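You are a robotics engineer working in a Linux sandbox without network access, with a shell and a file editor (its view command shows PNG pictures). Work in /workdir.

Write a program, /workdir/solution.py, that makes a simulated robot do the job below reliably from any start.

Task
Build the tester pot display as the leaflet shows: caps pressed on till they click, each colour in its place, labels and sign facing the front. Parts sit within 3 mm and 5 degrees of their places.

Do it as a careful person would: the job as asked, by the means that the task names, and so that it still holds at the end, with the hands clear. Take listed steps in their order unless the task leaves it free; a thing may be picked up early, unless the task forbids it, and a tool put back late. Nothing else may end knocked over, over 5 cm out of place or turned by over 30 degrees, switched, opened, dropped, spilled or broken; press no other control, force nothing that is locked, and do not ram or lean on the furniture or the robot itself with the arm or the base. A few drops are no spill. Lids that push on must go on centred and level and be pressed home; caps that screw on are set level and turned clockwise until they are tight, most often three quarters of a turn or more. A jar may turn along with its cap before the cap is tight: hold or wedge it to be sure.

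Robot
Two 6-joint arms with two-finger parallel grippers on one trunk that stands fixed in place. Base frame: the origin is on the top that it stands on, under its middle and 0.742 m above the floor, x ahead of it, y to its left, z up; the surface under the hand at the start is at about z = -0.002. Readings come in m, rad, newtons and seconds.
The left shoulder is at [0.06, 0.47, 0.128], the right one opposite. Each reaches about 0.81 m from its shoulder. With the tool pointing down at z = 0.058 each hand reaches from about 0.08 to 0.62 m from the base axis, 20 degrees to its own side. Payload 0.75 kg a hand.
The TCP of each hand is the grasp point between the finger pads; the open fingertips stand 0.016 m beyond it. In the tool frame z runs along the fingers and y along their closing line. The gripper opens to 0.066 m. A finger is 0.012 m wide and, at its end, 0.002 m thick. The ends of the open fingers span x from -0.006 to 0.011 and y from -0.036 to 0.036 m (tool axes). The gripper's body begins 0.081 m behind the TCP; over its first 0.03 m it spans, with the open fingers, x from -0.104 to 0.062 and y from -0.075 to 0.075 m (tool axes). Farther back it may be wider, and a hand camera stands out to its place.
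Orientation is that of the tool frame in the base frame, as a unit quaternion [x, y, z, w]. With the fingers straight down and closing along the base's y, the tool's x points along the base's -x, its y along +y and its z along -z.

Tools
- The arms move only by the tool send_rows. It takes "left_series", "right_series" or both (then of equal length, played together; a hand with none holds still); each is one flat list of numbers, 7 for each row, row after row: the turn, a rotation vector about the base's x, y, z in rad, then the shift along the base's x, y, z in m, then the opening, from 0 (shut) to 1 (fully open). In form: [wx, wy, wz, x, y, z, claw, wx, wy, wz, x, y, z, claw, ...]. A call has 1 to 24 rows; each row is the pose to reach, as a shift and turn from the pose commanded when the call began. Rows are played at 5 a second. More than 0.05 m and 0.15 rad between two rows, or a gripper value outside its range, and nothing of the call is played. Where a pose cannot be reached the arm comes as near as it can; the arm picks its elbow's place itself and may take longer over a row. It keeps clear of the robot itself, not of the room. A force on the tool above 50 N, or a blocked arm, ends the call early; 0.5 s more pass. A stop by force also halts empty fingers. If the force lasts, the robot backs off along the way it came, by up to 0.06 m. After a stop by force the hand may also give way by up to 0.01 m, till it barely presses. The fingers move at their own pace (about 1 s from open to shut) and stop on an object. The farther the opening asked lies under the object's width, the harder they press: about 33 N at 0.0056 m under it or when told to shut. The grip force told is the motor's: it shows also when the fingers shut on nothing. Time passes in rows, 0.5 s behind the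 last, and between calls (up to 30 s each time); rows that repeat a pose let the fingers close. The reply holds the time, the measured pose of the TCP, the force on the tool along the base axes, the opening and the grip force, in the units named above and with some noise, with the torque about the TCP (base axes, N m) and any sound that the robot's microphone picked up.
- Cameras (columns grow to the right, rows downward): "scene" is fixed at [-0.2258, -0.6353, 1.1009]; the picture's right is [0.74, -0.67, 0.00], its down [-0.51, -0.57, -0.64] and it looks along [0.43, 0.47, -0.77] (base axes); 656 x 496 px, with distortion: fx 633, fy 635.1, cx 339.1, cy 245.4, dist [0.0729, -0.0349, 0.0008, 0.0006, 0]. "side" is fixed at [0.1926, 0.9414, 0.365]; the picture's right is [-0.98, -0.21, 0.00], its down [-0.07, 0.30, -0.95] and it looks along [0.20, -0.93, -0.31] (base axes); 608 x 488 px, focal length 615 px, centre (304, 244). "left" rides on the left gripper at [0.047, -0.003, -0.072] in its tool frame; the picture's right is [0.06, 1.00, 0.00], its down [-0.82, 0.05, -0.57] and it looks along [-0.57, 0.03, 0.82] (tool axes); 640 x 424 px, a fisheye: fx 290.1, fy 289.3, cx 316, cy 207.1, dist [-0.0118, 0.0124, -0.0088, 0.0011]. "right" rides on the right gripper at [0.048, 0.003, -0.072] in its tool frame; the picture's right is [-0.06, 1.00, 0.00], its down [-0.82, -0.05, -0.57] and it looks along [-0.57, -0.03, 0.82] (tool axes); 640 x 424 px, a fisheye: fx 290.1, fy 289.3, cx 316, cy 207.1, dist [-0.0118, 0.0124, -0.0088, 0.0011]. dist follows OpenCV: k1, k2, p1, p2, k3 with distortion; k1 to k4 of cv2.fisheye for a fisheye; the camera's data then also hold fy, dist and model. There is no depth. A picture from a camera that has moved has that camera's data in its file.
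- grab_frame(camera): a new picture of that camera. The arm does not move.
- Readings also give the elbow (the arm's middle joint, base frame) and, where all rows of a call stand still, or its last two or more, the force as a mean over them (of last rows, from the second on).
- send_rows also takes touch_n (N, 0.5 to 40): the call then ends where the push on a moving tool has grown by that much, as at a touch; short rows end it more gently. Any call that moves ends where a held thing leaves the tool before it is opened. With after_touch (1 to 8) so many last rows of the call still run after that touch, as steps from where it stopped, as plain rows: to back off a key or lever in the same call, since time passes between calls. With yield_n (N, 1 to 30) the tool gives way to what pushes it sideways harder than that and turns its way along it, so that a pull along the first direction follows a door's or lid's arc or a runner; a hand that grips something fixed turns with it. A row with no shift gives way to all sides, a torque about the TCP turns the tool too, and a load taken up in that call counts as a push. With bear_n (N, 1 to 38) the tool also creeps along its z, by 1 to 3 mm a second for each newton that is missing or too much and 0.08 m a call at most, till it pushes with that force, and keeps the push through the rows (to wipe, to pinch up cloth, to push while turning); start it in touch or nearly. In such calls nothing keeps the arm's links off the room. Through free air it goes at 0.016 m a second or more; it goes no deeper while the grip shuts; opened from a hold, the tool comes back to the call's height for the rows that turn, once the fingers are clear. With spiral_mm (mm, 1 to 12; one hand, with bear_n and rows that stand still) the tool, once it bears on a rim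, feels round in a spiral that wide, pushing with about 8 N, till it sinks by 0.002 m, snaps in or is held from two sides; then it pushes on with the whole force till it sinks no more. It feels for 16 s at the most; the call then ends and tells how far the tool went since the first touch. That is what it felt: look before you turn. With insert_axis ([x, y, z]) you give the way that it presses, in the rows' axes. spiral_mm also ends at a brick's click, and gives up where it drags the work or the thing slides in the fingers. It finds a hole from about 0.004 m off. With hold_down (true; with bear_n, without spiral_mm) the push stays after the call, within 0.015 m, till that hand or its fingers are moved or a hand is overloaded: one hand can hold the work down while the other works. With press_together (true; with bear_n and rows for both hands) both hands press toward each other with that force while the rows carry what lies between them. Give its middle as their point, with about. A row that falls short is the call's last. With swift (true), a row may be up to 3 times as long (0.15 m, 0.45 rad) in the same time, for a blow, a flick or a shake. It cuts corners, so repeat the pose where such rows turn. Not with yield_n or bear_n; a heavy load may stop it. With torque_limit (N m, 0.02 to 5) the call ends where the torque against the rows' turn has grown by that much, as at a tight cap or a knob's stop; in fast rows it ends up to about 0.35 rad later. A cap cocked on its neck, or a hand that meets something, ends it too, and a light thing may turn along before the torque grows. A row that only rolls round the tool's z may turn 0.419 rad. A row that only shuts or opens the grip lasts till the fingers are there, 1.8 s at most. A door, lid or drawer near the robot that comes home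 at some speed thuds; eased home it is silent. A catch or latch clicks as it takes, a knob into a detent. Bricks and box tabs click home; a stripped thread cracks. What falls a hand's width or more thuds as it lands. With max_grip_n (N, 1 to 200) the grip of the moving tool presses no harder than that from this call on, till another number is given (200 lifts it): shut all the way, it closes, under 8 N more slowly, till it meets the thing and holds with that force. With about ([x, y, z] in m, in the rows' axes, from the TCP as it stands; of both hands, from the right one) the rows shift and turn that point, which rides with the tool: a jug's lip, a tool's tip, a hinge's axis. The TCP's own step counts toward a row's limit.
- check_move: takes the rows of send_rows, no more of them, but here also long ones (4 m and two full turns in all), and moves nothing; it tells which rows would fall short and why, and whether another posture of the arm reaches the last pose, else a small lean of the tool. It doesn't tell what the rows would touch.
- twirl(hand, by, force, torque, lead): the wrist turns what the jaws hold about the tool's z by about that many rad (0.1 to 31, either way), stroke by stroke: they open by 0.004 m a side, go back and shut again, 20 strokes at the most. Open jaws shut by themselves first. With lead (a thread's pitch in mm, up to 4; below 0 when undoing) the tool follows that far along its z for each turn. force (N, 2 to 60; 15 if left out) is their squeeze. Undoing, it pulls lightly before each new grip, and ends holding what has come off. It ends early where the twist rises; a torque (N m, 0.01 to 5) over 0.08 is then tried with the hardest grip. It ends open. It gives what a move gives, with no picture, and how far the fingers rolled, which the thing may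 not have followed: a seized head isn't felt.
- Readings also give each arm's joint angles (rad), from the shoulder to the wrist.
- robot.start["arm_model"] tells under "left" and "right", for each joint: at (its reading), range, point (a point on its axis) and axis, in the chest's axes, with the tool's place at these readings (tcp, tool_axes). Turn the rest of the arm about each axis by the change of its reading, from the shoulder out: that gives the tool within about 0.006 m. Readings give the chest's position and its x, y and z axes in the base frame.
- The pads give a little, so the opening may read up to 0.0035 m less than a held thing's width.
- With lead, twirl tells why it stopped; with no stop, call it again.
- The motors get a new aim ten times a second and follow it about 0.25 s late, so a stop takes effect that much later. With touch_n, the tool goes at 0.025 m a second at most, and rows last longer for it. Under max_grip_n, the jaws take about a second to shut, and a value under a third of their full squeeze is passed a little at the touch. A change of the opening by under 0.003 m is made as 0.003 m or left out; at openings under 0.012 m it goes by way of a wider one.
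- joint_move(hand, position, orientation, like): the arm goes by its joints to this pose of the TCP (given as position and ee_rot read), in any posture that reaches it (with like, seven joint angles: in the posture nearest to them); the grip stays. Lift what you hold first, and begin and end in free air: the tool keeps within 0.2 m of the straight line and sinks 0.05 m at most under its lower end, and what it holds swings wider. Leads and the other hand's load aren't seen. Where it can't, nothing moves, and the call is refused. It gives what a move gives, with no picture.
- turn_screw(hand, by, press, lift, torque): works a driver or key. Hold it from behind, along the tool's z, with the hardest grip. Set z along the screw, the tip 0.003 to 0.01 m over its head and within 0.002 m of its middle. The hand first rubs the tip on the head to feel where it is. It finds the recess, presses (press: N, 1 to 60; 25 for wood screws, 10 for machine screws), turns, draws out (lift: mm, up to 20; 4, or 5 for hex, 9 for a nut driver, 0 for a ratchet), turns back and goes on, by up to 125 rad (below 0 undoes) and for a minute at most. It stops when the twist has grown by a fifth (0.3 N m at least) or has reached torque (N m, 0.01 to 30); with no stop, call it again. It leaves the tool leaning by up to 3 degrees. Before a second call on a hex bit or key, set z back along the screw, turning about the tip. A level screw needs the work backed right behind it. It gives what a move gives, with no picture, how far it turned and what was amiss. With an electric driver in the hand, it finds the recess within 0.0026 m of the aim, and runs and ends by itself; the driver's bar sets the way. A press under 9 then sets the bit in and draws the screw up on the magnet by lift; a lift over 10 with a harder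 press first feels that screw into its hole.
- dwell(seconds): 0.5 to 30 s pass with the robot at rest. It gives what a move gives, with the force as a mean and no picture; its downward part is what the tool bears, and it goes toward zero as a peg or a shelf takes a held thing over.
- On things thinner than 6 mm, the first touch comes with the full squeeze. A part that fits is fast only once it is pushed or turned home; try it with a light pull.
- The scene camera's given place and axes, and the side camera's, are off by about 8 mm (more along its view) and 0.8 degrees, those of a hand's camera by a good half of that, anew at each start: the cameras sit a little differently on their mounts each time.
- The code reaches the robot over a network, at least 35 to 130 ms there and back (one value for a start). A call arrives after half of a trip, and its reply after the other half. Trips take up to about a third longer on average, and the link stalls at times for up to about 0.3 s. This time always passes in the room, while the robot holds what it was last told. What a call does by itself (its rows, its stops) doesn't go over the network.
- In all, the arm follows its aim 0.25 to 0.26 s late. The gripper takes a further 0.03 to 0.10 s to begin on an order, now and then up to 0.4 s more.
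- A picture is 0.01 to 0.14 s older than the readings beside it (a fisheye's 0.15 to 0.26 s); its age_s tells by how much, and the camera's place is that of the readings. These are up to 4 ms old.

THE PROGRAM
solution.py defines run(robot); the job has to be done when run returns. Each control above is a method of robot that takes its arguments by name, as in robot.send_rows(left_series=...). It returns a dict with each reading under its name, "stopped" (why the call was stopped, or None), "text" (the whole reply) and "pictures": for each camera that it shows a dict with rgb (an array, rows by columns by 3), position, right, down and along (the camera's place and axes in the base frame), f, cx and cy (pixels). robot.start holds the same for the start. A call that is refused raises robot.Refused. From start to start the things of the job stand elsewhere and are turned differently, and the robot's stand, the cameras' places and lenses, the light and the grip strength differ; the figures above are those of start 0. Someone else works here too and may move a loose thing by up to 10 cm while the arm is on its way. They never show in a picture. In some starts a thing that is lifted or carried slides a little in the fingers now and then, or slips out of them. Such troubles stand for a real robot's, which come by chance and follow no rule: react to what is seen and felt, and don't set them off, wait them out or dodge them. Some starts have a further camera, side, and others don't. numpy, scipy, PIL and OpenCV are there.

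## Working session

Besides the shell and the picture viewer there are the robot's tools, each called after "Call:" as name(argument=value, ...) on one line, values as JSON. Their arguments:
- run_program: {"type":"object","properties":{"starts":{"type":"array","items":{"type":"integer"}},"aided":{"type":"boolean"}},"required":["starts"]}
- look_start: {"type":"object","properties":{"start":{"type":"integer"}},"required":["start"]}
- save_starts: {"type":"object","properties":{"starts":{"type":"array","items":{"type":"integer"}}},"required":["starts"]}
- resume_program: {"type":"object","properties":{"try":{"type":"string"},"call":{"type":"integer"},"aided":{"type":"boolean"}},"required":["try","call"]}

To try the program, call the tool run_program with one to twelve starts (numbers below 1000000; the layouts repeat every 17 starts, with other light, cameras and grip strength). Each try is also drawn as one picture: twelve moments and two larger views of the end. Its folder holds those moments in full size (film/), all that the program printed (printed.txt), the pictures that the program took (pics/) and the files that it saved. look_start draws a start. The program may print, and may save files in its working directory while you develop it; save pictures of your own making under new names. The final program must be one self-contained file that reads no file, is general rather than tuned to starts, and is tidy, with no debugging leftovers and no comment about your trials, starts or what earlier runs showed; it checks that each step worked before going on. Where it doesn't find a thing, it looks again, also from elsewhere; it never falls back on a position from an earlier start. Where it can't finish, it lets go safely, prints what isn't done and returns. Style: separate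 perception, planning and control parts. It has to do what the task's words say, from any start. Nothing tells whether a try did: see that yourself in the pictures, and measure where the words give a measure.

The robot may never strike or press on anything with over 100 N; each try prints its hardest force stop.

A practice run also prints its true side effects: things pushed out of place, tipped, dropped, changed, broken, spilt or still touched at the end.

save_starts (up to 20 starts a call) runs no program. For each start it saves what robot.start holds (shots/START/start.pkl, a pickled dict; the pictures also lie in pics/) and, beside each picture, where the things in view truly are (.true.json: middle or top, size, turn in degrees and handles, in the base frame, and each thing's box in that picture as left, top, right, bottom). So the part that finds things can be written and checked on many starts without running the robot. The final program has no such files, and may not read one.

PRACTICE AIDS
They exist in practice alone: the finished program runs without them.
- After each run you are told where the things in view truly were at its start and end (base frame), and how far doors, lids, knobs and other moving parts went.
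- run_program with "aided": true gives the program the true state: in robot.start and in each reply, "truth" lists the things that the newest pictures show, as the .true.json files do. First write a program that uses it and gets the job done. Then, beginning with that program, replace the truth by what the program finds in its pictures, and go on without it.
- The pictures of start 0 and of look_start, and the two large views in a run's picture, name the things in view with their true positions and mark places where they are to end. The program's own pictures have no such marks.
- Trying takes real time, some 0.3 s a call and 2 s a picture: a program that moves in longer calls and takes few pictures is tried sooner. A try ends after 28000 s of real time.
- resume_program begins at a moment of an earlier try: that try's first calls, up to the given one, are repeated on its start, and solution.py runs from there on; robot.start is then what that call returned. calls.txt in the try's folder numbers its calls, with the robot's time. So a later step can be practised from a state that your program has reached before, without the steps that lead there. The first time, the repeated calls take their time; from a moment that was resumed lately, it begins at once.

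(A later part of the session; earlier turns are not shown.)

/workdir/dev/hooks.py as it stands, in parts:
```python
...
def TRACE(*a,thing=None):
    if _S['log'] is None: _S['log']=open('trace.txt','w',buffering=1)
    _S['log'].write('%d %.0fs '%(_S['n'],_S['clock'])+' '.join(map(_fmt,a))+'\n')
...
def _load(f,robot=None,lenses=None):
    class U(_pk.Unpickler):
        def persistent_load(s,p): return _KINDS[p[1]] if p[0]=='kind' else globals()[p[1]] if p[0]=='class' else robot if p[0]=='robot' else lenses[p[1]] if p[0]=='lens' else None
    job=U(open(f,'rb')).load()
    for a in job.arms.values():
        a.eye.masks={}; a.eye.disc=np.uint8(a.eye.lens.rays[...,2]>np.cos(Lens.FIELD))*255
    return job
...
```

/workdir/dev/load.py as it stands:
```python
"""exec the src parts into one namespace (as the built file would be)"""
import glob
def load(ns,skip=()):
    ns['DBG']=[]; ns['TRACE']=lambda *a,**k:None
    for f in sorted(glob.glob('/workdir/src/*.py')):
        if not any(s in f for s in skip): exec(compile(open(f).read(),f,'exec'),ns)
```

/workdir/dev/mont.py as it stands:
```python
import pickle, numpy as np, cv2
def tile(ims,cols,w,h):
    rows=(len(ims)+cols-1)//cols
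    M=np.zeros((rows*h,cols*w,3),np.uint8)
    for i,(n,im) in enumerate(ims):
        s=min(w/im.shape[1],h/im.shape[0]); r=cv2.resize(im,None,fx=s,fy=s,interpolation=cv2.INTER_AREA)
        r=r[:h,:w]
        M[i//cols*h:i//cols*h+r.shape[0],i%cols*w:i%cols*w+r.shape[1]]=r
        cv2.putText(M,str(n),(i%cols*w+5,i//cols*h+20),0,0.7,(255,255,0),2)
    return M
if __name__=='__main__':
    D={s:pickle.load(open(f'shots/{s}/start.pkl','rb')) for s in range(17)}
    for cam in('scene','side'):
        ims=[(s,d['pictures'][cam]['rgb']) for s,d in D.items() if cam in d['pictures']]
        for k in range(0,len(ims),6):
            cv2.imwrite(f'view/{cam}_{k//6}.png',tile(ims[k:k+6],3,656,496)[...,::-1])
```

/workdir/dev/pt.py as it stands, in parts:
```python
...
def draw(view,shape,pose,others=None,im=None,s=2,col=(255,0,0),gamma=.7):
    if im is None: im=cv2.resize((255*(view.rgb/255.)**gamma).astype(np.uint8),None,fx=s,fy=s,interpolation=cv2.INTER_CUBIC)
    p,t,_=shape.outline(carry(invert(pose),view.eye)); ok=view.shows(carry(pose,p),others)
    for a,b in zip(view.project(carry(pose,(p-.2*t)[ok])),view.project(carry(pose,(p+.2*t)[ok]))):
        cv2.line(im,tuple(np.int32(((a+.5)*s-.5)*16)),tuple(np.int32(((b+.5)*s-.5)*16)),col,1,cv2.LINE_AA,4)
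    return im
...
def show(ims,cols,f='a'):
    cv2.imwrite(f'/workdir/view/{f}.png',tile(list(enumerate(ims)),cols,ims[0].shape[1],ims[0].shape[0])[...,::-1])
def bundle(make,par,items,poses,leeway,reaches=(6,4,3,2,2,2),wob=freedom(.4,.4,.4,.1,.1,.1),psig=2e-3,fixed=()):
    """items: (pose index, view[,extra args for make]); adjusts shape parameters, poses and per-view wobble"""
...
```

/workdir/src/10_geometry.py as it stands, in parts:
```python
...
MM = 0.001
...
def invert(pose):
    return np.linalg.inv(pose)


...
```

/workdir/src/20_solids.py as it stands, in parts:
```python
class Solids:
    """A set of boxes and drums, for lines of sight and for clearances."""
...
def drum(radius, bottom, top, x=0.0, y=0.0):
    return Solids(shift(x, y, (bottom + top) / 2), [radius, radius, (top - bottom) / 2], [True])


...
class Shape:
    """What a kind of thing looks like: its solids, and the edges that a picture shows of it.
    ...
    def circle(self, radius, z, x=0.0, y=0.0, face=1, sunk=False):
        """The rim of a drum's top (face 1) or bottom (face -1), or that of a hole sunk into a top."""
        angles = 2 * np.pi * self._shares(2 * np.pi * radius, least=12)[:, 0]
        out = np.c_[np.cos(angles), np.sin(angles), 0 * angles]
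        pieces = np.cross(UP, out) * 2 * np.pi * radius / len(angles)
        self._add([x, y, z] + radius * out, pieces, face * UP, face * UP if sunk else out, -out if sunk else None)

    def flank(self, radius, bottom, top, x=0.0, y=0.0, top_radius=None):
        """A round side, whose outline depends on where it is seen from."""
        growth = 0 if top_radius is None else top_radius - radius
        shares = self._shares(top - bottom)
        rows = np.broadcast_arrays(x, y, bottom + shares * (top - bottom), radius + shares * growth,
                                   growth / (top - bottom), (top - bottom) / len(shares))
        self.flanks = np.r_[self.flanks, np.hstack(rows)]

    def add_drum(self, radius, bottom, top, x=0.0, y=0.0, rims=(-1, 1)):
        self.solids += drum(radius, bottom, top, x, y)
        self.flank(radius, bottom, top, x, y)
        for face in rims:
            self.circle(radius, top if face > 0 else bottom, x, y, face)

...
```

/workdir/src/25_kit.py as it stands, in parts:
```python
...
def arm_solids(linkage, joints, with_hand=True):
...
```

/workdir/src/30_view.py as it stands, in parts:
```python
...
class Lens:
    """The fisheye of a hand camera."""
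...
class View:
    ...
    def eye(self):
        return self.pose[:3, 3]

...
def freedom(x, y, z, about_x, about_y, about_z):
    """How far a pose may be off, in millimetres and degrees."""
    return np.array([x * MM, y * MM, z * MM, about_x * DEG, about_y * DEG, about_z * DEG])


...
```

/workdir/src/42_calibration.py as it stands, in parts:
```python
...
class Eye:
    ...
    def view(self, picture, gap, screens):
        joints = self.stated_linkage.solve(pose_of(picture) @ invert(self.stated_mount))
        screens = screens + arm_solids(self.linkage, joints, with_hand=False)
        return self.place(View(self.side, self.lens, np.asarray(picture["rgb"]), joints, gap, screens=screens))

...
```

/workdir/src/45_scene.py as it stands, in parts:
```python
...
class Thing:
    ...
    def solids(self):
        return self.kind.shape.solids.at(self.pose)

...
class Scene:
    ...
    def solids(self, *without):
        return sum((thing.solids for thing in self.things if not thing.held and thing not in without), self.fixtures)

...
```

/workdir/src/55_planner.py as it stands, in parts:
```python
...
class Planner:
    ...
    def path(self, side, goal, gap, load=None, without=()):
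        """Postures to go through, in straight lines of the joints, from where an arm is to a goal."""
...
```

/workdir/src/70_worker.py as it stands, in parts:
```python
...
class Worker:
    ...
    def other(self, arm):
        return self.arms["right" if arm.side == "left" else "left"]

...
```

```bash
cd /workdir && cut -c1-200 runs/013_start0/trace.txt | awk '/STEP/{n++} n<=1 || n==5 || n==7 || n==8 || n==13|| n==15 || n>=18'
```

```text
89 184s stock [] []
89 184s snapshot cpu 24
89 184s STEP red left 0.0 False tilt 0
89 184s   go left 1 [0.2 0.1 1.9 -0.0 1.1 2.6]
91 210s   track red score 0.79 (0.86 0.72 0.73) moved [-0.5 0.1 -0.4 0.2 0.2 -0.8]
93 213s   track red score 0.70 (0.75 0.65 0.59) moved [0.1 -0.3 0.3 -0.3 0.0 -0.2]
93 213s   trim [-0.5 -0.4 -0.2] [-0.2 0.0 -0.1]
94 214s   gap 40.300000000000004 hold off [0.1 -0.7 0.2 0.0 -0.0 -0.2]
95 216s   go left 2 [0.9 0.1 1.9 -0.0 1.2 0.5]
98 224s   held 0.76 0.77 60 [0.3 -0.1 -0.0 -0.1 -0.4 -0.0] [0.3 -0.1 -0.0 -0.1 -0.4 -0.0] [0.2 0.1 0.3]
98 224s   display 0.84 147 [-0.3 -0.0 -0.1 0.0 0.0 -0.1] [0.3 0.3 0.4]
100 226s   held 0.78 0.78 60 [0.0 -0.0 -0.1 -0.1 -0.1 -0.0] [0.0 -0.0 -0.1 -0.1 -0.1 -0.0] [0.2 0.1 0.3]
100 226s   display 0.88 133 [0.0 0.1 0.1 0.0 -0.0 0.1] [0.3 0.3 0.4]
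101 227s   trim [-0.2 0.8 0.7] [-0.0 0.0 0.2]
102 228s   trim [-0.9 0.2 1.2] [-0.1 0.1 -0.0]
103 229s   trim [-0.6 -0.2 1.5] [-0.2 0.1 -0.0]
104 230s   trim [-0.1 -0.8 1.7] [-0.3 -0.0 -0.0]
106 230s   held 0.77 0.76 60 [-0.0 0.0 -0.0 -0.0 -0.0 -0.0] [-0.0 0.0 0.0 -0.1 -0.0 -0.0] [0.2 0.1 0.3]
106 230s   display 0.88 133 [-0.0 -0.1 0.3 0.0 0.0 -0.0] [0.3 0.3 0.4]
107 232s   lower -1.0 [0.6 0.2 -1.6 0.0 -0.2 -0.0] 0
108 233s   lower -6.0 [1.4 0.8 -2.4 -0.0 -0.3 -0.0] 0
112 238s snapshot cpu 25
183 324s STEP short post left 0.6 False tilt 30
183 324s   go left 2 [0.9 0.7 1.0 -0.1 0.9 0.1]
185 329s   track short post score 0.45 (0.59 0.34 0.71) moved [-0.5 0.2 -0.6 0.2 0.4 -0.1]
187 332s   track short post score 0.55 (0.71 0.43 0.68) moved [-0.3 0.4 0.5 0.3 0.2 -0.4]
187 332s   trim [-1.7 -1.0 -0.5] [0.6 0.2 -0.6]
188 333s   trim [-0.2 0.3 0.4] [0.6 -0.1 -0.1]
189 334s   gap 18.599999999999998 hold off [0.1 -0.8 0.5 0.7 -0.2 -0.1]
190 336s   go left 1 [1.0 0.0 2.1 -0.6 0.8 1.3]
192 339s   held 0.78 0.77 63 [-0.1 -0.3 0.6 -0.4 0.9 0.5] [-0.3 -0.3 1.0 -0.3 1.2 0.7] [0.2 0.1 0.3]
192 339s   display 0.93 109 [-0.0 -0.2 0.5 -0.1 -0.0 0.0] [0.3 0.4 0.5]
194 341s   held 0.80 0.79 63 [0.1 -0.0 0.0 -0.0 0.1 0.0] [0.1 -0.0 0.0 -0.0 0.1 0.0] [0.2 0.1 0.3]
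194 341s   display 0.93 97 [-0.1 0.1 0.4 -0.1 -0.1 0.0] [0.3 0.5 0.5]
195 342s   trim [0.7 0.8 -1.1] [0.2 -0.1 0.1]
196 343s   trim [-0.1 0.1 -0.0] [0.1 0.1 -0.0]
197 343s   held 0.79 0.79 63 [-0.1 0.0 0.2 0.0 0.1 -0.0] [0.4 -0.0 -1.0 0.0 -0.6 -0.0] [0.2 0.1 0.3]
197 343s   display 0.92 89 [0.3 -0.1 0.4 -0.1 -0.0 0.0] [0.3 0.5 0.5]
198 344s   lower 15.0 [-0.3 -0.1 14.4 -0.3 0.1 -0.3] 0
199 345s   lower 10.0 [-0.3 -0.5 9.5 -0.3 0.2 -0.3] 0
200 346s   lower 5.0 [-0.1 -0.4 5.7 -0.4 0.1 -0.2] 0
201 347s   lower -0.0 [0.6 -1.6 3.9 -0.6 -0.2 -0.5] 0
205 352s snapshot cpu 27
232 387s STEP long shelf right 0.9 False tilt 20
232 387s   go right 2 [0.8 0.5 1.4 0.3 1.4 -2.3]
235 395s   track long shelf score 0.61 (0.92 0.71 0.29) moved [-0.7 -0.0 0.1 -0.3 -0.2 -0.1]
237 397s   track long shelf score 0.50 (0.89 0.69 0.20) moved [-0.1 -0.2 -0.1 -0.2 -0.0 -0.0]
237 397s   trim [-0.3 -0.2 -1.2] [0.3 0.1 0.1]
238 399s   gap 53.1 hold off [-0.2 -0.3 -0.6 -0.0 0.1 -0.2]
239 401s   go right 2 [1.1 0.8 0.7 0.1 1.3 -0.4]
241 406s   held 0.86 0.86 140 [0.5 0.1 -0.2 -0.0 0.1 0.1] [0.5 0.1 -0.2 -0.0 0.1 0.1] [0.1 0.1 0.3]
241 406s   display 0.86 34 [-0.7 -0.2 0.5 0.0 0.0 -0.2] [3.4 5.8 0.8]
243 407s   held 0.85 0.86 140 [0.0 0.0 -0.0 0.1 0.0 -0.0] [0.0 0.0 -0.0 0.1 0.0 -0.0] [0.1 0.1 0.3]
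243 407s   display 0.88 35 [0.5 -0.5 0.3 0.1 -0.1 0.1] [0.9 2.1 0.5]
244 409s   trim [-2.4 -2.0 -0.6] [-0.2 0.4 -0.1]
245 410s   trim [-0.2 -0.3 -0.4] [-0.3 0.1 0.0]
246 411s   trim [-0.0 0.2 0.1] [-0.2 0.1 -0.1]
247 411s   held 0.86 0.86 140 [0.1 -0.0 -0.1 -0.1 -0.5 0.0] [0.1 -0.0 -0.1 -0.1 -0.5 0.0] [0.1 0.1 0.3]
247 411s   display 0.88 34 [0.0 -0.1 0.2 0.0 -0.1 -0.1] [0.7 1.6 0.4]
248 412s   lower 17.0 [0.8 1.9 16.3 0.2 -0.7 0.2] 0
249 413s   lower 12.0 [1.4 1.7 11.3 0.2 -0.7 0.2] 0
250 414s   lower 7.0 [1.6 2.2 7.7 0.1 -0.7 0.3] 0
251 415s   lower 2.0 [2.5 1.1 5.5 -0.0 -1.0 0.3] 0
255 420s snapshot cpu 29
255 420s STEP cap right 3.4 False tilt 55
255 420s   go right 2 [1.0 0.8 1.3 -1.0 1.3 2.0]
258 426s   track cap score 0.45 (0.82 0.55 0.23) moved [-0.7 0.3 -0.3 -0.1 -0.1 -0.3]
260 429s   track cap score 0.34 (0.88 0.63 0.05) moved [0.0 0.6 0.7 0.0 0.0 0.0]
260 429s   trim [0.1 0.4 0.7] [0.1 0.1 -0.2]
261 430s   gap 17.7 hold off [0.7 -0.2 1.0 -0.1 0.0 0.1]
262 432s   go right 2 [1.3 0.9 0.8 -0.7 0.7 0.9]
264 437s   held 0.78 0.79 14 [0.8 0.1 -0.1 -0.1 -0.9 0.3] [1.1 0.1 -0.7 -0.1 -2.0 0.5] [1.0 0.7 0.6]
264 437s   display 0.64 91 [1.0 -0.6 4.6 -0.2 0.2 0.7] [0.3 0.4 0.4]
266 438s   held 0.80 0.74 14 [0.1 0.1 -0.3 0.0 -0.2 -0.0] [2.1 0.1 -4.6 0.0 -8.6 -0.0] [0.9 0.7 0.6]
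266 438s   display 0.74 84 [0.5 0.5 4.4 0.3 -0.1 -0.6] [0.3 0.3 0.3]
267 440s   trim [0.4 0.4 -1.5] [0.0 0.0 -0.3]
268 441s   trim [-1.1 -2.0 -2.6] [-0.5 0.2 0.1]
269 442s   trim [0.8 0.4 1.1] [0.8 -0.3 -0.2]
270 442s   trim [0.1 0.7 0.8] [0.6 -0.3 0.1]
272 443s   held 0.66 0.69 14 [0.0 -0.0 0.0 -0.1 -0.3 0.2] [2.2 0.0 -4.9 -0.0 -8.7 0.0] [0.9 0.7 0.6]
272 443s   display 0.71 91 [-0.5 -0.3 4.3 0.5 0.0 0.1] [0.3 0.3 0.3]
273 445s   lower 7.0 [-0.2 0.7 8.8 0.2 0.1 -0.1] 0
274 447s   lower 2.0 [0.0 0.8 2.1 0.3 -0.0 -0.1] 0
275 448s   lower -3.0 [0.9 0.6 1.8 0.1 -0.4 -0.1] 0
276 449s   lower -8.0 [3.0 -0.3 2.2 -0.3 -1.4 -0.1] 0
277 451s   lower -13.0 [4.9 -0.9 2.4 -0.8 -2.0 0.0] 0
281 456s snapshot cpu 30
379 585s STEP long post right 1.8 False tilt 42
379 585s   go left 1 [-0.2 -0.6 2.0 -0.0 1.7 -0.0]
380 590s   go right 2 [0.9 0.3 1.7 -0.5 1.7 2.4]
382 594s   track long post score 0.50 (0.69 0.40 0.46) moved [0.2 -1.3 0.7 0.3 0.2 0.3]
384 596s   track long post score 0.46 (0.69 0.45 0.35) moved [-0.7 0.3 -0.3 -0.2 0.0 0.5]
384 596s   trim [0.9 -2.8 -1.4] [0.1 -0.1 0.5]
385 597s   trim [0.4 0.9 -3.8] [1.1 -0.3 0.4]
386 598s   trim [0.3 0.9 -2.1] [0.9 -0.5 -0.0]
387 599s   trim [-0.2 0.4 -1.3] [0.6 -0.4 -0.0]
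388 601s   gap 18.599999999999998 hold off [-0.9 0.5 -1.0 0.2 -0.3 -0.2]
389 603s   go right 2 [1.0 0.9 0.5 0.1 1.0 -0.2]
392 610s   held 0.77 0.77 75 [-1.0 0.0 1.3 0.1 1.3 -0.2] [-1.1 0.0 1.7 0.1 1.7 -0.2] [0.3 0.6 0.3]
392 610s   display 0.61 36 [-1.0 0.2 -1.0 0.0 0.2 0.4] [1.3 0.7 1.2]
394 612s   held 0.78 0.78 74 [1.1 0.0 -0.5 0.0 -0.8 -0.1] [1.2 0.0 -0.5 0.0 -0.9 -0.1] [0.4 0.6 0.3]
394 612s   display 0.65 51 [0.8 -0.6 -0.3 0.2 0.1 -0.7] [1.1 0.5 0.8]
395 613s   trim [-0.4 -1.3 0.5] [0.0 -0.1 -0.0]
396 614s   trim [1.3 -0.2 1.9] [0.4 -0.3 -0.1]
397 615s   trim [0.7 0.6 2.1] [0.6 -0.1 -0.1]
398 616s   trim [0.7 0.6 2.1] [0.6 -0.1 -0.1]
400 617s   held 0.79 0.78 74 [-0.1 -0.0 0.1 -0.0 0.2 0.0] [-0.4 -0.0 0.3 -0.0 0.6 0.0] [0.4 0.6 0.3]
400 617s   display 0.64 51 [0.5 -0.0 -0.3 -0.2 0.0 -0.1] [1.0 0.5 0.7]
401 618s   lower 15.0 [0.2 -1.1 13.3 -0.6 -0.7 0.6] 0
402 619s   lower 10.0 [0.2 -1.2 10.4 -0.4 -0.8 0.9] 0
403 620s   lower 5.0 [0.3 -0.1 11.5 -0.1 -1.0 0.9] 0
407 624s snapshot cpu 33
436 662s STEP short shelf right 1.3 False tilt 30
436 662s   go right 1 [0.6 0.4 1.6 0.3 1.5 0.6]
438 666s   track short shelf score 0.78 (0.94 0.73 0.45) moved [-0.6 -0.2 -0.1 -0.0 0.3 -0.0]
440 669s   track short shelf score 0.67 (0.89 0.73 0.35) moved [-0.1 0.2 -0.1 0.0 -0.0 -0.0]
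440 669s   trim [-0.0 0.4 0.9] [0.1 0.3 0.0]
441 670s   gap 53.4 hold off [0.4 0.2 1.5 -0.1 -0.2 -0.2]
442 672s   go right 2 [1.0 0.7 0.7 0.2 1.2 2.6]
445 678s   held 0.83 0.87 132 [-2.0 -0.0 4.0 0.1 1.7 0.1] [-2.1 -0.0 4.3 0.1 1.7 0.1] [0.1 0.1 0.3]
445 678s   display 0.62 76 [1.3 0.7 6.8 1.0 -0.2 0.0] [0.6 0.4 0.5]
447 679s   held 0.87 0.87 132 [-0.1 0.0 0.3 0.0 -0.0 0.0] [-0.1 0.0 0.3 0.1 -0.0 0.0] [0.1 0.1 0.3]
447 679s   display 0.67 81 [-0.7 -2.4 6.3 1.0 -0.4 0.1] [0.5 0.4 0.5]
448 680s   trim [0.1 0.7 1.4] [0.2 -0.1 -0.1]
449 681s   trim [0.8 0.6 1.2] [0.0 -0.3 -0.1]
450 682s   trim [0.9 -0.5 3.1] [-0.0 -0.2 -0.0]
451 683s   trim [0.9 -0.5 3.1] [-0.0 -0.2 -0.0]
453 684s   held 0.87 0.87 132 [0.0 0.0 0.0 0.0 -0.0 0.0] [0.0 0.0 0.0 0.0 -0.0 0.0] [0.1 0.1 0.3]
453 684s   display 0.65 81 [-0.7 -2.1 6.7 1.2 -0.2 0.0] [0.5 0.4 0.4]
454 685s   lower 17.0 [0.6 1.3 14.5 0.1 0.1 0.1] 0
455 686s   lower 12.0 [0.6 1.4 14.5 0.1 0.1 0.1] 0
456 688s   lower 7.0 [0.8 2.0 5.7 0.2 0.3 -0.0] 0
457 689s   lower 2.0 [0.9 2.2 3.2 0.2 0.3 0.1] 0
458 690s   lower -3.0 [1.6 1.8 -1.1 0.1 0.2 0.1] 0
459 692s   lower -8.0 [1.9 2.0 -4.1 0.2 0.1 0.2] 0
463 696s snapshot cpu 35
512 764s STEP arch left 0.1 False tilt 10
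512 764s   go left 1 [0.1 0.5 1.2 0.2 1.5 1.5]
514 769s   track arch score 0.44 (0.75 0.60 0.21) moved [-0.5 0.0 -0.2 0.0 0.1 0.2]
516 772s   track arch score 0.37 (0.72 0.63 0.13) moved [0.6 0.4 -0.2 0.1 0.1 -0.2]
516 772s   trim [-1.0 0.6 -2.3] [-0.2 0.5 -0.0]
517 773s   trim [0.1 -0.3 -0.3] [-0.5 -0.1 0.1]
518 774s   gap 18.599999999999998 hold off [-0.1 1.0 0.1 -0.5 -0.4 0.0]
519 776s   go left 2 [0.8 0.5 0.8 0.1 1.8 2.3]
521 782s   held 0.69 0.69 124 [0.2 -0.1 -0.0 -0.1 -0.1 0.0] [0.3 -0.1 -0.0 -0.1 -0.1 0.0] [0.6 2.2 0.3]
521 782s   display 0.80 166 [1.7 -4.1 2.6 0.3 0.7 -0.4] [0.5 0.3 0.5]
523 783s   held 0.69 0.69 124 [-0.1 -0.0 -0.3 -0.1 0.2 -0.1] [-0.2 -0.0 -0.3 -0.1 0.3 -0.1] [0.6 2.7 0.3]
523 783s   display 0.72 170 [1.8 -1.5 1.4 0.3 0.6 0.0] [0.5 0.3 0.5]
524 784s   trim [0.3 0.8 -0.3] [-0.1 -0.3 0.1]
525 785s   trim [2.7 -1.6 -0.8] [-0.4 -0.5 -0.0]
526 786s   trim [-0.3 -1.3 1.8] [-0.2 -0.0 0.1]
527 787s   trim [-0.3 -1.5 1.9] [-0.2 -0.2 -0.1]
529 788s   held 0.70 0.70 124 [0.1 -0.0 -0.0 -0.1 0.0 -0.0] [0.1 -0.0 -0.1 -0.1 0.0 -0.0] [0.6 2.6 0.3]
529 788s   display 0.71 156 [0.8 -1.0 1.1 0.4 0.5 0.0] [0.5 0.3 0.5]
530 790s   lower 7.0 [1.7 0.4 4.6 0.4 -0.3 0.0] 0
531 791s   lower 2.0 [1.5 0.5 2.5 0.4 -0.3 0.0] 0
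532 792s   lower -3.0 [1.1 0.8 -0.4 0.4 -0.1 0.2] 0
533 793s   lower -8.0 [-0.6 -0.3 -1.4 -0.1 0.7 0.3] 0
537 799s snapshot cpu 37
537 799s STEP sign right 1.7 False tilt 42
537 799s   go left 1 [-0.2 -0.6 2.0 -0.0 1.7 -0.0]
538 803s   go right 2 [0.0 0.6 1.3 0.8 1.1 -1.6]
541 809s   track sign score 0.36 (0.87 0.60 0.08) moved [-1.9 -0.9 0.3 -0.7 0.9 0.5]
543 812s   track sign score 0.23 (0.64 0.40 0.04) moved [-1.7 1.8 -0.1 -0.2 -0.4 -0.1]
```

View /workdir/runs/013_start0/film.png

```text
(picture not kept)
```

```bash
cd /workdir && cat > dev/rep.py <<'E'
"""load look snapshots of a run"""
from pt import *
import json,glob,os
RESUME=None
exec(open('/workdir/dev/hooks.py').read()); TRACE=lambda *a,**k:None
np.set_printoptions(linewidth=200,suppress=True,precision=2,floatmode='maxprec')
_L={}
def pic(run,n,side=None):
    f=[f for f in glob.glob(f'/workdir/runs/{run}/pics/{n:03d}_{side or "*"}.json')][0]; P=json.load(open(f)); P['rgb']=cv2.imread(f[:-4]+'png')[...,::-1].copy(); return f.split('_')[-1][:-5],P
def lenses(run):
    if run not in _L: _L[run]={s:Lens(pic(run,int(os.path.basename(sorted(glob.glob(f'/workdir/runs/{run}/pics/*_{s}.json'))[0]).split('_')[0]),s)[1]) for s in('left','right')}
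    return _L[run]
def snap(run,n,tag='look'): return _load(f'/workdir/runs/{run}/snap/{tag}{n:04d}.pkl',None,lenses(run))
def getlook(run,n,job=None):
    j=snap(run,n); side,P=pic(run,n); a=j.arms[side]; o=j.other(a)
    return j,a,a.eye.view(P,a.gap,arm_solids(o.linkage,o.joints))
def looks(run): return sorted(int(f[-8:-4]) for f in glob.glob(f'/workdir/runs/{run}/snap/look*.pkl'))
def overlay(j,v,things=None,s=2):
    im=None
    for t in things if things is not None else j.scene.things:
        a=[a for a in j.arms.values() if a.held is t]; pose=(v.tool if a[0].side==v.side else a[0].tool)@invert(a[0].hold) if a else t.pose
        im=draw(v,t.shape,pose,j.scene.solids(t),im,s,(255,0,255) if a else (255,0,0))
    return im if im is not None else cv2.resize((255*(v.rgb/255.)**.7).astype(np.uint8),None,fx=s,fy=s)
if __name__=='__main__':
    run=sys.argv[1]; bare=sys.argv[2]=='b'; ns=list(map(int,sys.argv[3:])); ims=[]; s=2 if len(ns)<=1 else 1
    for n in ns:
        j,a,v=getlook(run,n); ims.append(overlay(j,v,[] if bare else None,s)[::-1,::-1].copy())
    show(ims,min(2,len(ims)))
E
cd dev && grep -n -E "STEP cap|STEP teal" ../runs/013_start0/trace.txt; python -c "
from rep import *
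print(looks('013_start0'))"; cat ../runs/013_start0/pics/281_right.json; python rep.py 013_start0 b 272 281 255 306 2>&1 | tail -3; sed -n '/STEP cap/,/STEP teal/p' ../runs/013_start0/trace.txt | tail -22 | cut -c1-150
```

```text
154:255 420s STEP cap right 3.4 False tilt 55
177:281 456s STEP cap right 1.0 False tilt 0
201:308 492s STEP teal left 0.0 False tilt 0
[91, 93, 98, 100, 106, 112, 114, 116, 121, 123, 129, 135, 137, 139, 143, 145, 151, 157, 159, 161, 169, 171, 177, 183, 185, 187, 192, 194, 197, 205, 208, 210, 216, 218, 224, 232, 235, 237, 241, 243, 247, 255, 258, 260, 264, 266, 272, 281, 284, 286, 292, 294, 300, 308, 312, 314, 320, 322, 328, 334, 336, 338, 342, 344, 350, 356, 358, 360, 365, 367, 373, 379, 382, 384, 392, 394, 400, 407, 409, 411, 419, 421, 427, 436, 438, 440, 445, 447, 453, 463, 467, 469, 475, 477, 483, 489, 491, 493, 499, 501, 507, 512, 514, 516, 521, 523, 529, 537, 541, 543]
    f=[f for f in glob.glob(f'/workdir/runs/{run}/pics/{n:03d}_{side or "*"}.json')][0]; P=json.load(open(f)); P['rgb']=cv2.imread(f[:-4]+'png')[...,::-1].copy(); return f.split('_')[-1][:-5],P
      ~~~~~~~~~~~~~~~~~~~~~~~~~~~~~~~~~~~~~~~~~~~~~~~~~~~~~~~~~~~~~~~~~~~~~~~~~~~~~~^^^
IndexError: list index out of range
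286 466s   track cap score 0.61 (0.73 0.51 0.59) moved [-0.1 -0.4 -2.1 0.0 0.2 0.0]
286 466s   trim [0.8 1.3 -0.5] [0.4 -0.2 0.2]
287 467s   trim [0.6 0.9 0.5] [0.3 -0.2 0.1]
288 468s   trim [-0.0 -0.6 0.2] [-0.2 -0.1 -0.3]
289 469s   gap 17.4 hold off [0.1 -0.3 0.2 0.2 0.1 -0.3]
290 471s   go right 1 [1.1 0.6 1.0 -0.0 1.5 -2.2]
292 474s   held 0.81 0.84 25 [0.8 -0.0 -1.9 0.0 -0.2 -0.0] [0.9 -0.0 -2.3 -0.0 -0.2 -0.0] [0.2 0.2 0.4]
292 474s   display 0.71 162 [-0.8 -1.5 3.5 -0.8 0.5 -0.3] [0.3 0.4 0.4]
294 476s   held 0.82 0.82 25 [0.1 0.0 -0.2 0.0 0.1 0.0] [0.1 0.0 -0.3 0.0 0.1 0.0] [0.2 0.2 0.4]
294 476s   display 0.70 166 [0.5 1.5 3.3 -0.5 0.8 0.1] [0.3 0.3 0.3]
295 477s   trim [-0.3 -0.6 -1.6] [-0.2 0.1 -0.0]
296 478s   trim [-0.5 -0.6 -1.9] [-0.3 -0.1 0.2]
297 479s   trim [0.5 0.9 -2.1] [0.1 -0.3 0.1]
298 480s   trim [0.4 0.5 -1.9] [-0.1 -0.4 0.2]
300 481s   held 0.77 0.77 25 [0.0 0.0 -0.1 0.0 0.2 0.0] [0.0 0.0 -0.1 0.0 0.2 0.0] [0.2 0.2 0.4]
300 481s   display 0.70 155 [1.1 0.6 3.5 -0.5 0.7 0.1] [0.3 0.3 0.3]
301 483s   lower 7.0 [-0.3 -1.2 7.4 0.1 0.1 0.2] 0
302 484s   lower 2.0 [1.1 -0.1 5.3 0.4 -0.3 0.2] 0
303 485s   lower -3.0 [2.5 1.4 5.1 1.2 -0.9 0.0] 0
304 487s   lower -8.0 [4.9 4.1 5.0 2.4 -1.8 -0.0] 0
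308 492s snapshot cpu 30
308 492s STEP teal left 0.0 False tilt 0cat: ../runs/013_start0/pics/281_right.json: No such file or directory
```

```bash
cd /workdir && ls runs/013_start0/pics | grep png | tr '\n' ' '; sed -n '278,283p' runs/013_start0/calls.txt; ls runs/013_start0 runs/013_start0/film
```

```text
000_left.png 000_right.png 000_scene.png 000_side.png 007_left.png 010_left.png 012_left.png 015_left.png 017_left.png 020_left.png 022_left.png 025_left.png 027_left.png 030_left.png 032_left.png 035_left.png 040_right.png 043_right.png 045_right.png 048_right.png 050_right.png 053_right.png 055_right.png 058_right.png 060_right.png 063_right.png 065_right.png 068_right.png 073_left.png 076_left.png 080_left.png 082_left.png 086_left.png 090_left.png 095_right.png 098_right.png 101_right.png 104_right.png 107_right.png 111_right.png 115_left.png 117_left.png 123_left.png 125_left.png 131_left.png 138_left.png 140_left.png 142_left.png 148_left.png 150_left.png 156_left.png 163_left.png 165_left.png 167_left.png 172_left.png 174_left.png 180_left.png 186_left.png 189_left.png 191_left.png 199_left.png 202_left.png 208_left.png 214_left.png 217_left.png 219_left.png 224_left.png 226_left.png 229_left.png 238_left.png 241_right.png 243_right.png 250_right.png 252_right.png 258_right.png 267_right.png 270_right.png 272_right.png 276_right.png 279_right.png 283_right.png 291_right.png 294_right.png 296_right.png 301_right.png 303_right.png 309_right.png 319_right.png 322_right.png 324_right.png 330_right.png 332_right.png 339_right.png 347_right.png 351_left.png 354_left.png 360_left.png 362_left.png 368_left.png 374_left.png 377_left.png 379_left.png 383_left.png 385_left.png 391_left.png 397_left.png 399_left.png 402_left.png 407_left.png 409_left.png 415_left.png 421_left.png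 425_right.png 427_right.png 435_right.png 437_right.png 443_right.png 450_right.png 453_right.png 455_right.png 463_right.png 465_right.png 471_right.png 480_right.png 483_right.png 485_right.png 490_right.png 492_right.png 498_right.png 508_right.png 513_left.png 515_left.png 521_left.png 523_left.png 529_left.png 535_left.png 537_left.png 539_left.png 546_left.png 548_left.png 554_left.png 559_left.png 561_left.png 563_left.png 568_left.png 570_left.png 577_left.png 585_left.png 589_right.png 591_right.png 278 452.1 s send_rows
279 453.5 s send_rows
280 455.7 s send_rows
281 455.7 s grab_frame
282 461.5 s send_rows
283 463.3 s send_rows
runs/013_start0:
calls.txt
film
film.png
pics
printed.txt
snap
solution.py
trace.txt
truth.pkl

runs/013_start0/film:
00_0s.png
01_27s.png
02_69s.png
03_96s.png
04_127s.png
05_162s.png
06_261s.png
07_329s.png
08_407s.png
09_504s.png
10_707s.png
11_812s.png
```

```bash
cd /workdir/dev && python - <<'E'
s=open('rep.py').read()
a=s.index('def pic('); b=s.index('def snap(')
s=s[:a]+'''def allpics(run): return sorted([f for f in glob.glob(f'/workdir/runs/{run}/pics/*.json') if 'true' not in f and ('left' in f or 'right' in f)],key=lambda f:int(os.path.basename(f).split('_')[0]))
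def readpic(f):
    P=json.load(open(f)); P['rgb']=cv2.imread(f[:-4]+'png')[...,::-1].copy(); return f.split('_')[-1][:-5],P
def pic(run,n):
    L=looks(run); return readpic(allpics(run)[L.index(n)-len(L)])
def lenses(run):
    if run not in _L: _L[run]={s:Lens(readpic(([f for f in allpics(run) if s in f] or [f'/workdir/start0/pics/000_{s}.json'])[0])[1]) for s in('left','right')}
    return _L[run]
'''+s[b:]
open('rep.py','w').write(s)
E
python rep.py 013_start0 b 272 281 300 308 2>&1 | tail -3
```

```text
(no output)
```

View /workdir/view/a.png

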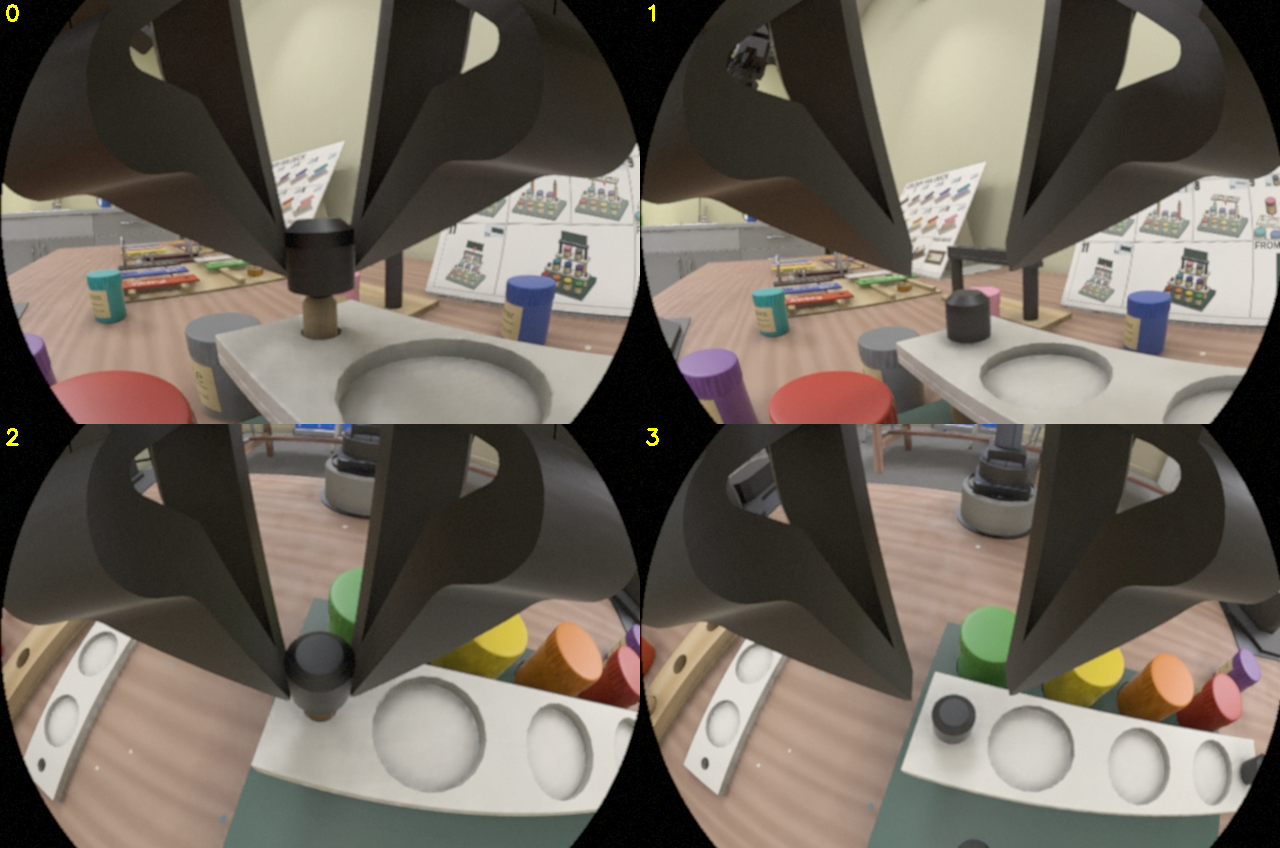

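```bash
cd /workdir/dev && cat > dim6.py <<'E'
from rep import *
run='013_start0'
def post(p):
    s=Shape(spacing=2*MM); h,sh=p['h'],p['sh']
    s.add_drum(p['r'],0,sh,rims=(1,)); s.add_drum(p['pr'],sh,h-4*MM,rims=()); s.flank(p['pr'],h-4*MM,h,top_radius=p['tr']); s.circle(p['tr'],h); s.solids+=drum(3.6*MM,sh,h); s.circle(p['r']-.2*MM,1.5*MM,face=-1); return s
for name,ns,h,sh in(('short post',(192,194,197),77,55),('short post',(216,218,224),77,55),('long post',(392,394,400),132,108),('long post',(419,421,427),132,108)):
    it=[]
    for n in ns:
        j,a,v=getlook(run,n); v.pose=a.eye.mount; v.screens=Solids(); it.append((0,v))
    bundle(post,dict(h=h*MM,sh=sh*MM,r=10*MM,pr=5*MM,tr=3.6*MM),it,[invert(a.hold)],freedom(2,2,2,2,2,2),wob=freedom(.1,.1,.1,.05,.05,.05),fixed=('r',))
ims=[]
for n in (197,400,427,436,463,512):
    j,a,v=getlook(run,n); ims.append(overlay(j,v,[],1)[::-1,::-1].copy())
show(ims,2)
E
python dim6.py
```

```text
h=76.00(0.27) sh=55.16(0.27) pr=4.90(0.03) tr=4.00(0.11) med 0.12
h=76.64(0.98) sh=55.70(0.92) pr=5.10(0.03) tr=3.55(0.04) med 0.11
h=132.35(1.16) sh=107.33(1.16) pr=5.00(0.03) tr=4.15(0.11) med 0.17
h=132.05(1.09) sh=106.20(1.07) pr=5.04(0.03) tr=3.47(0.04) med 0.13
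```

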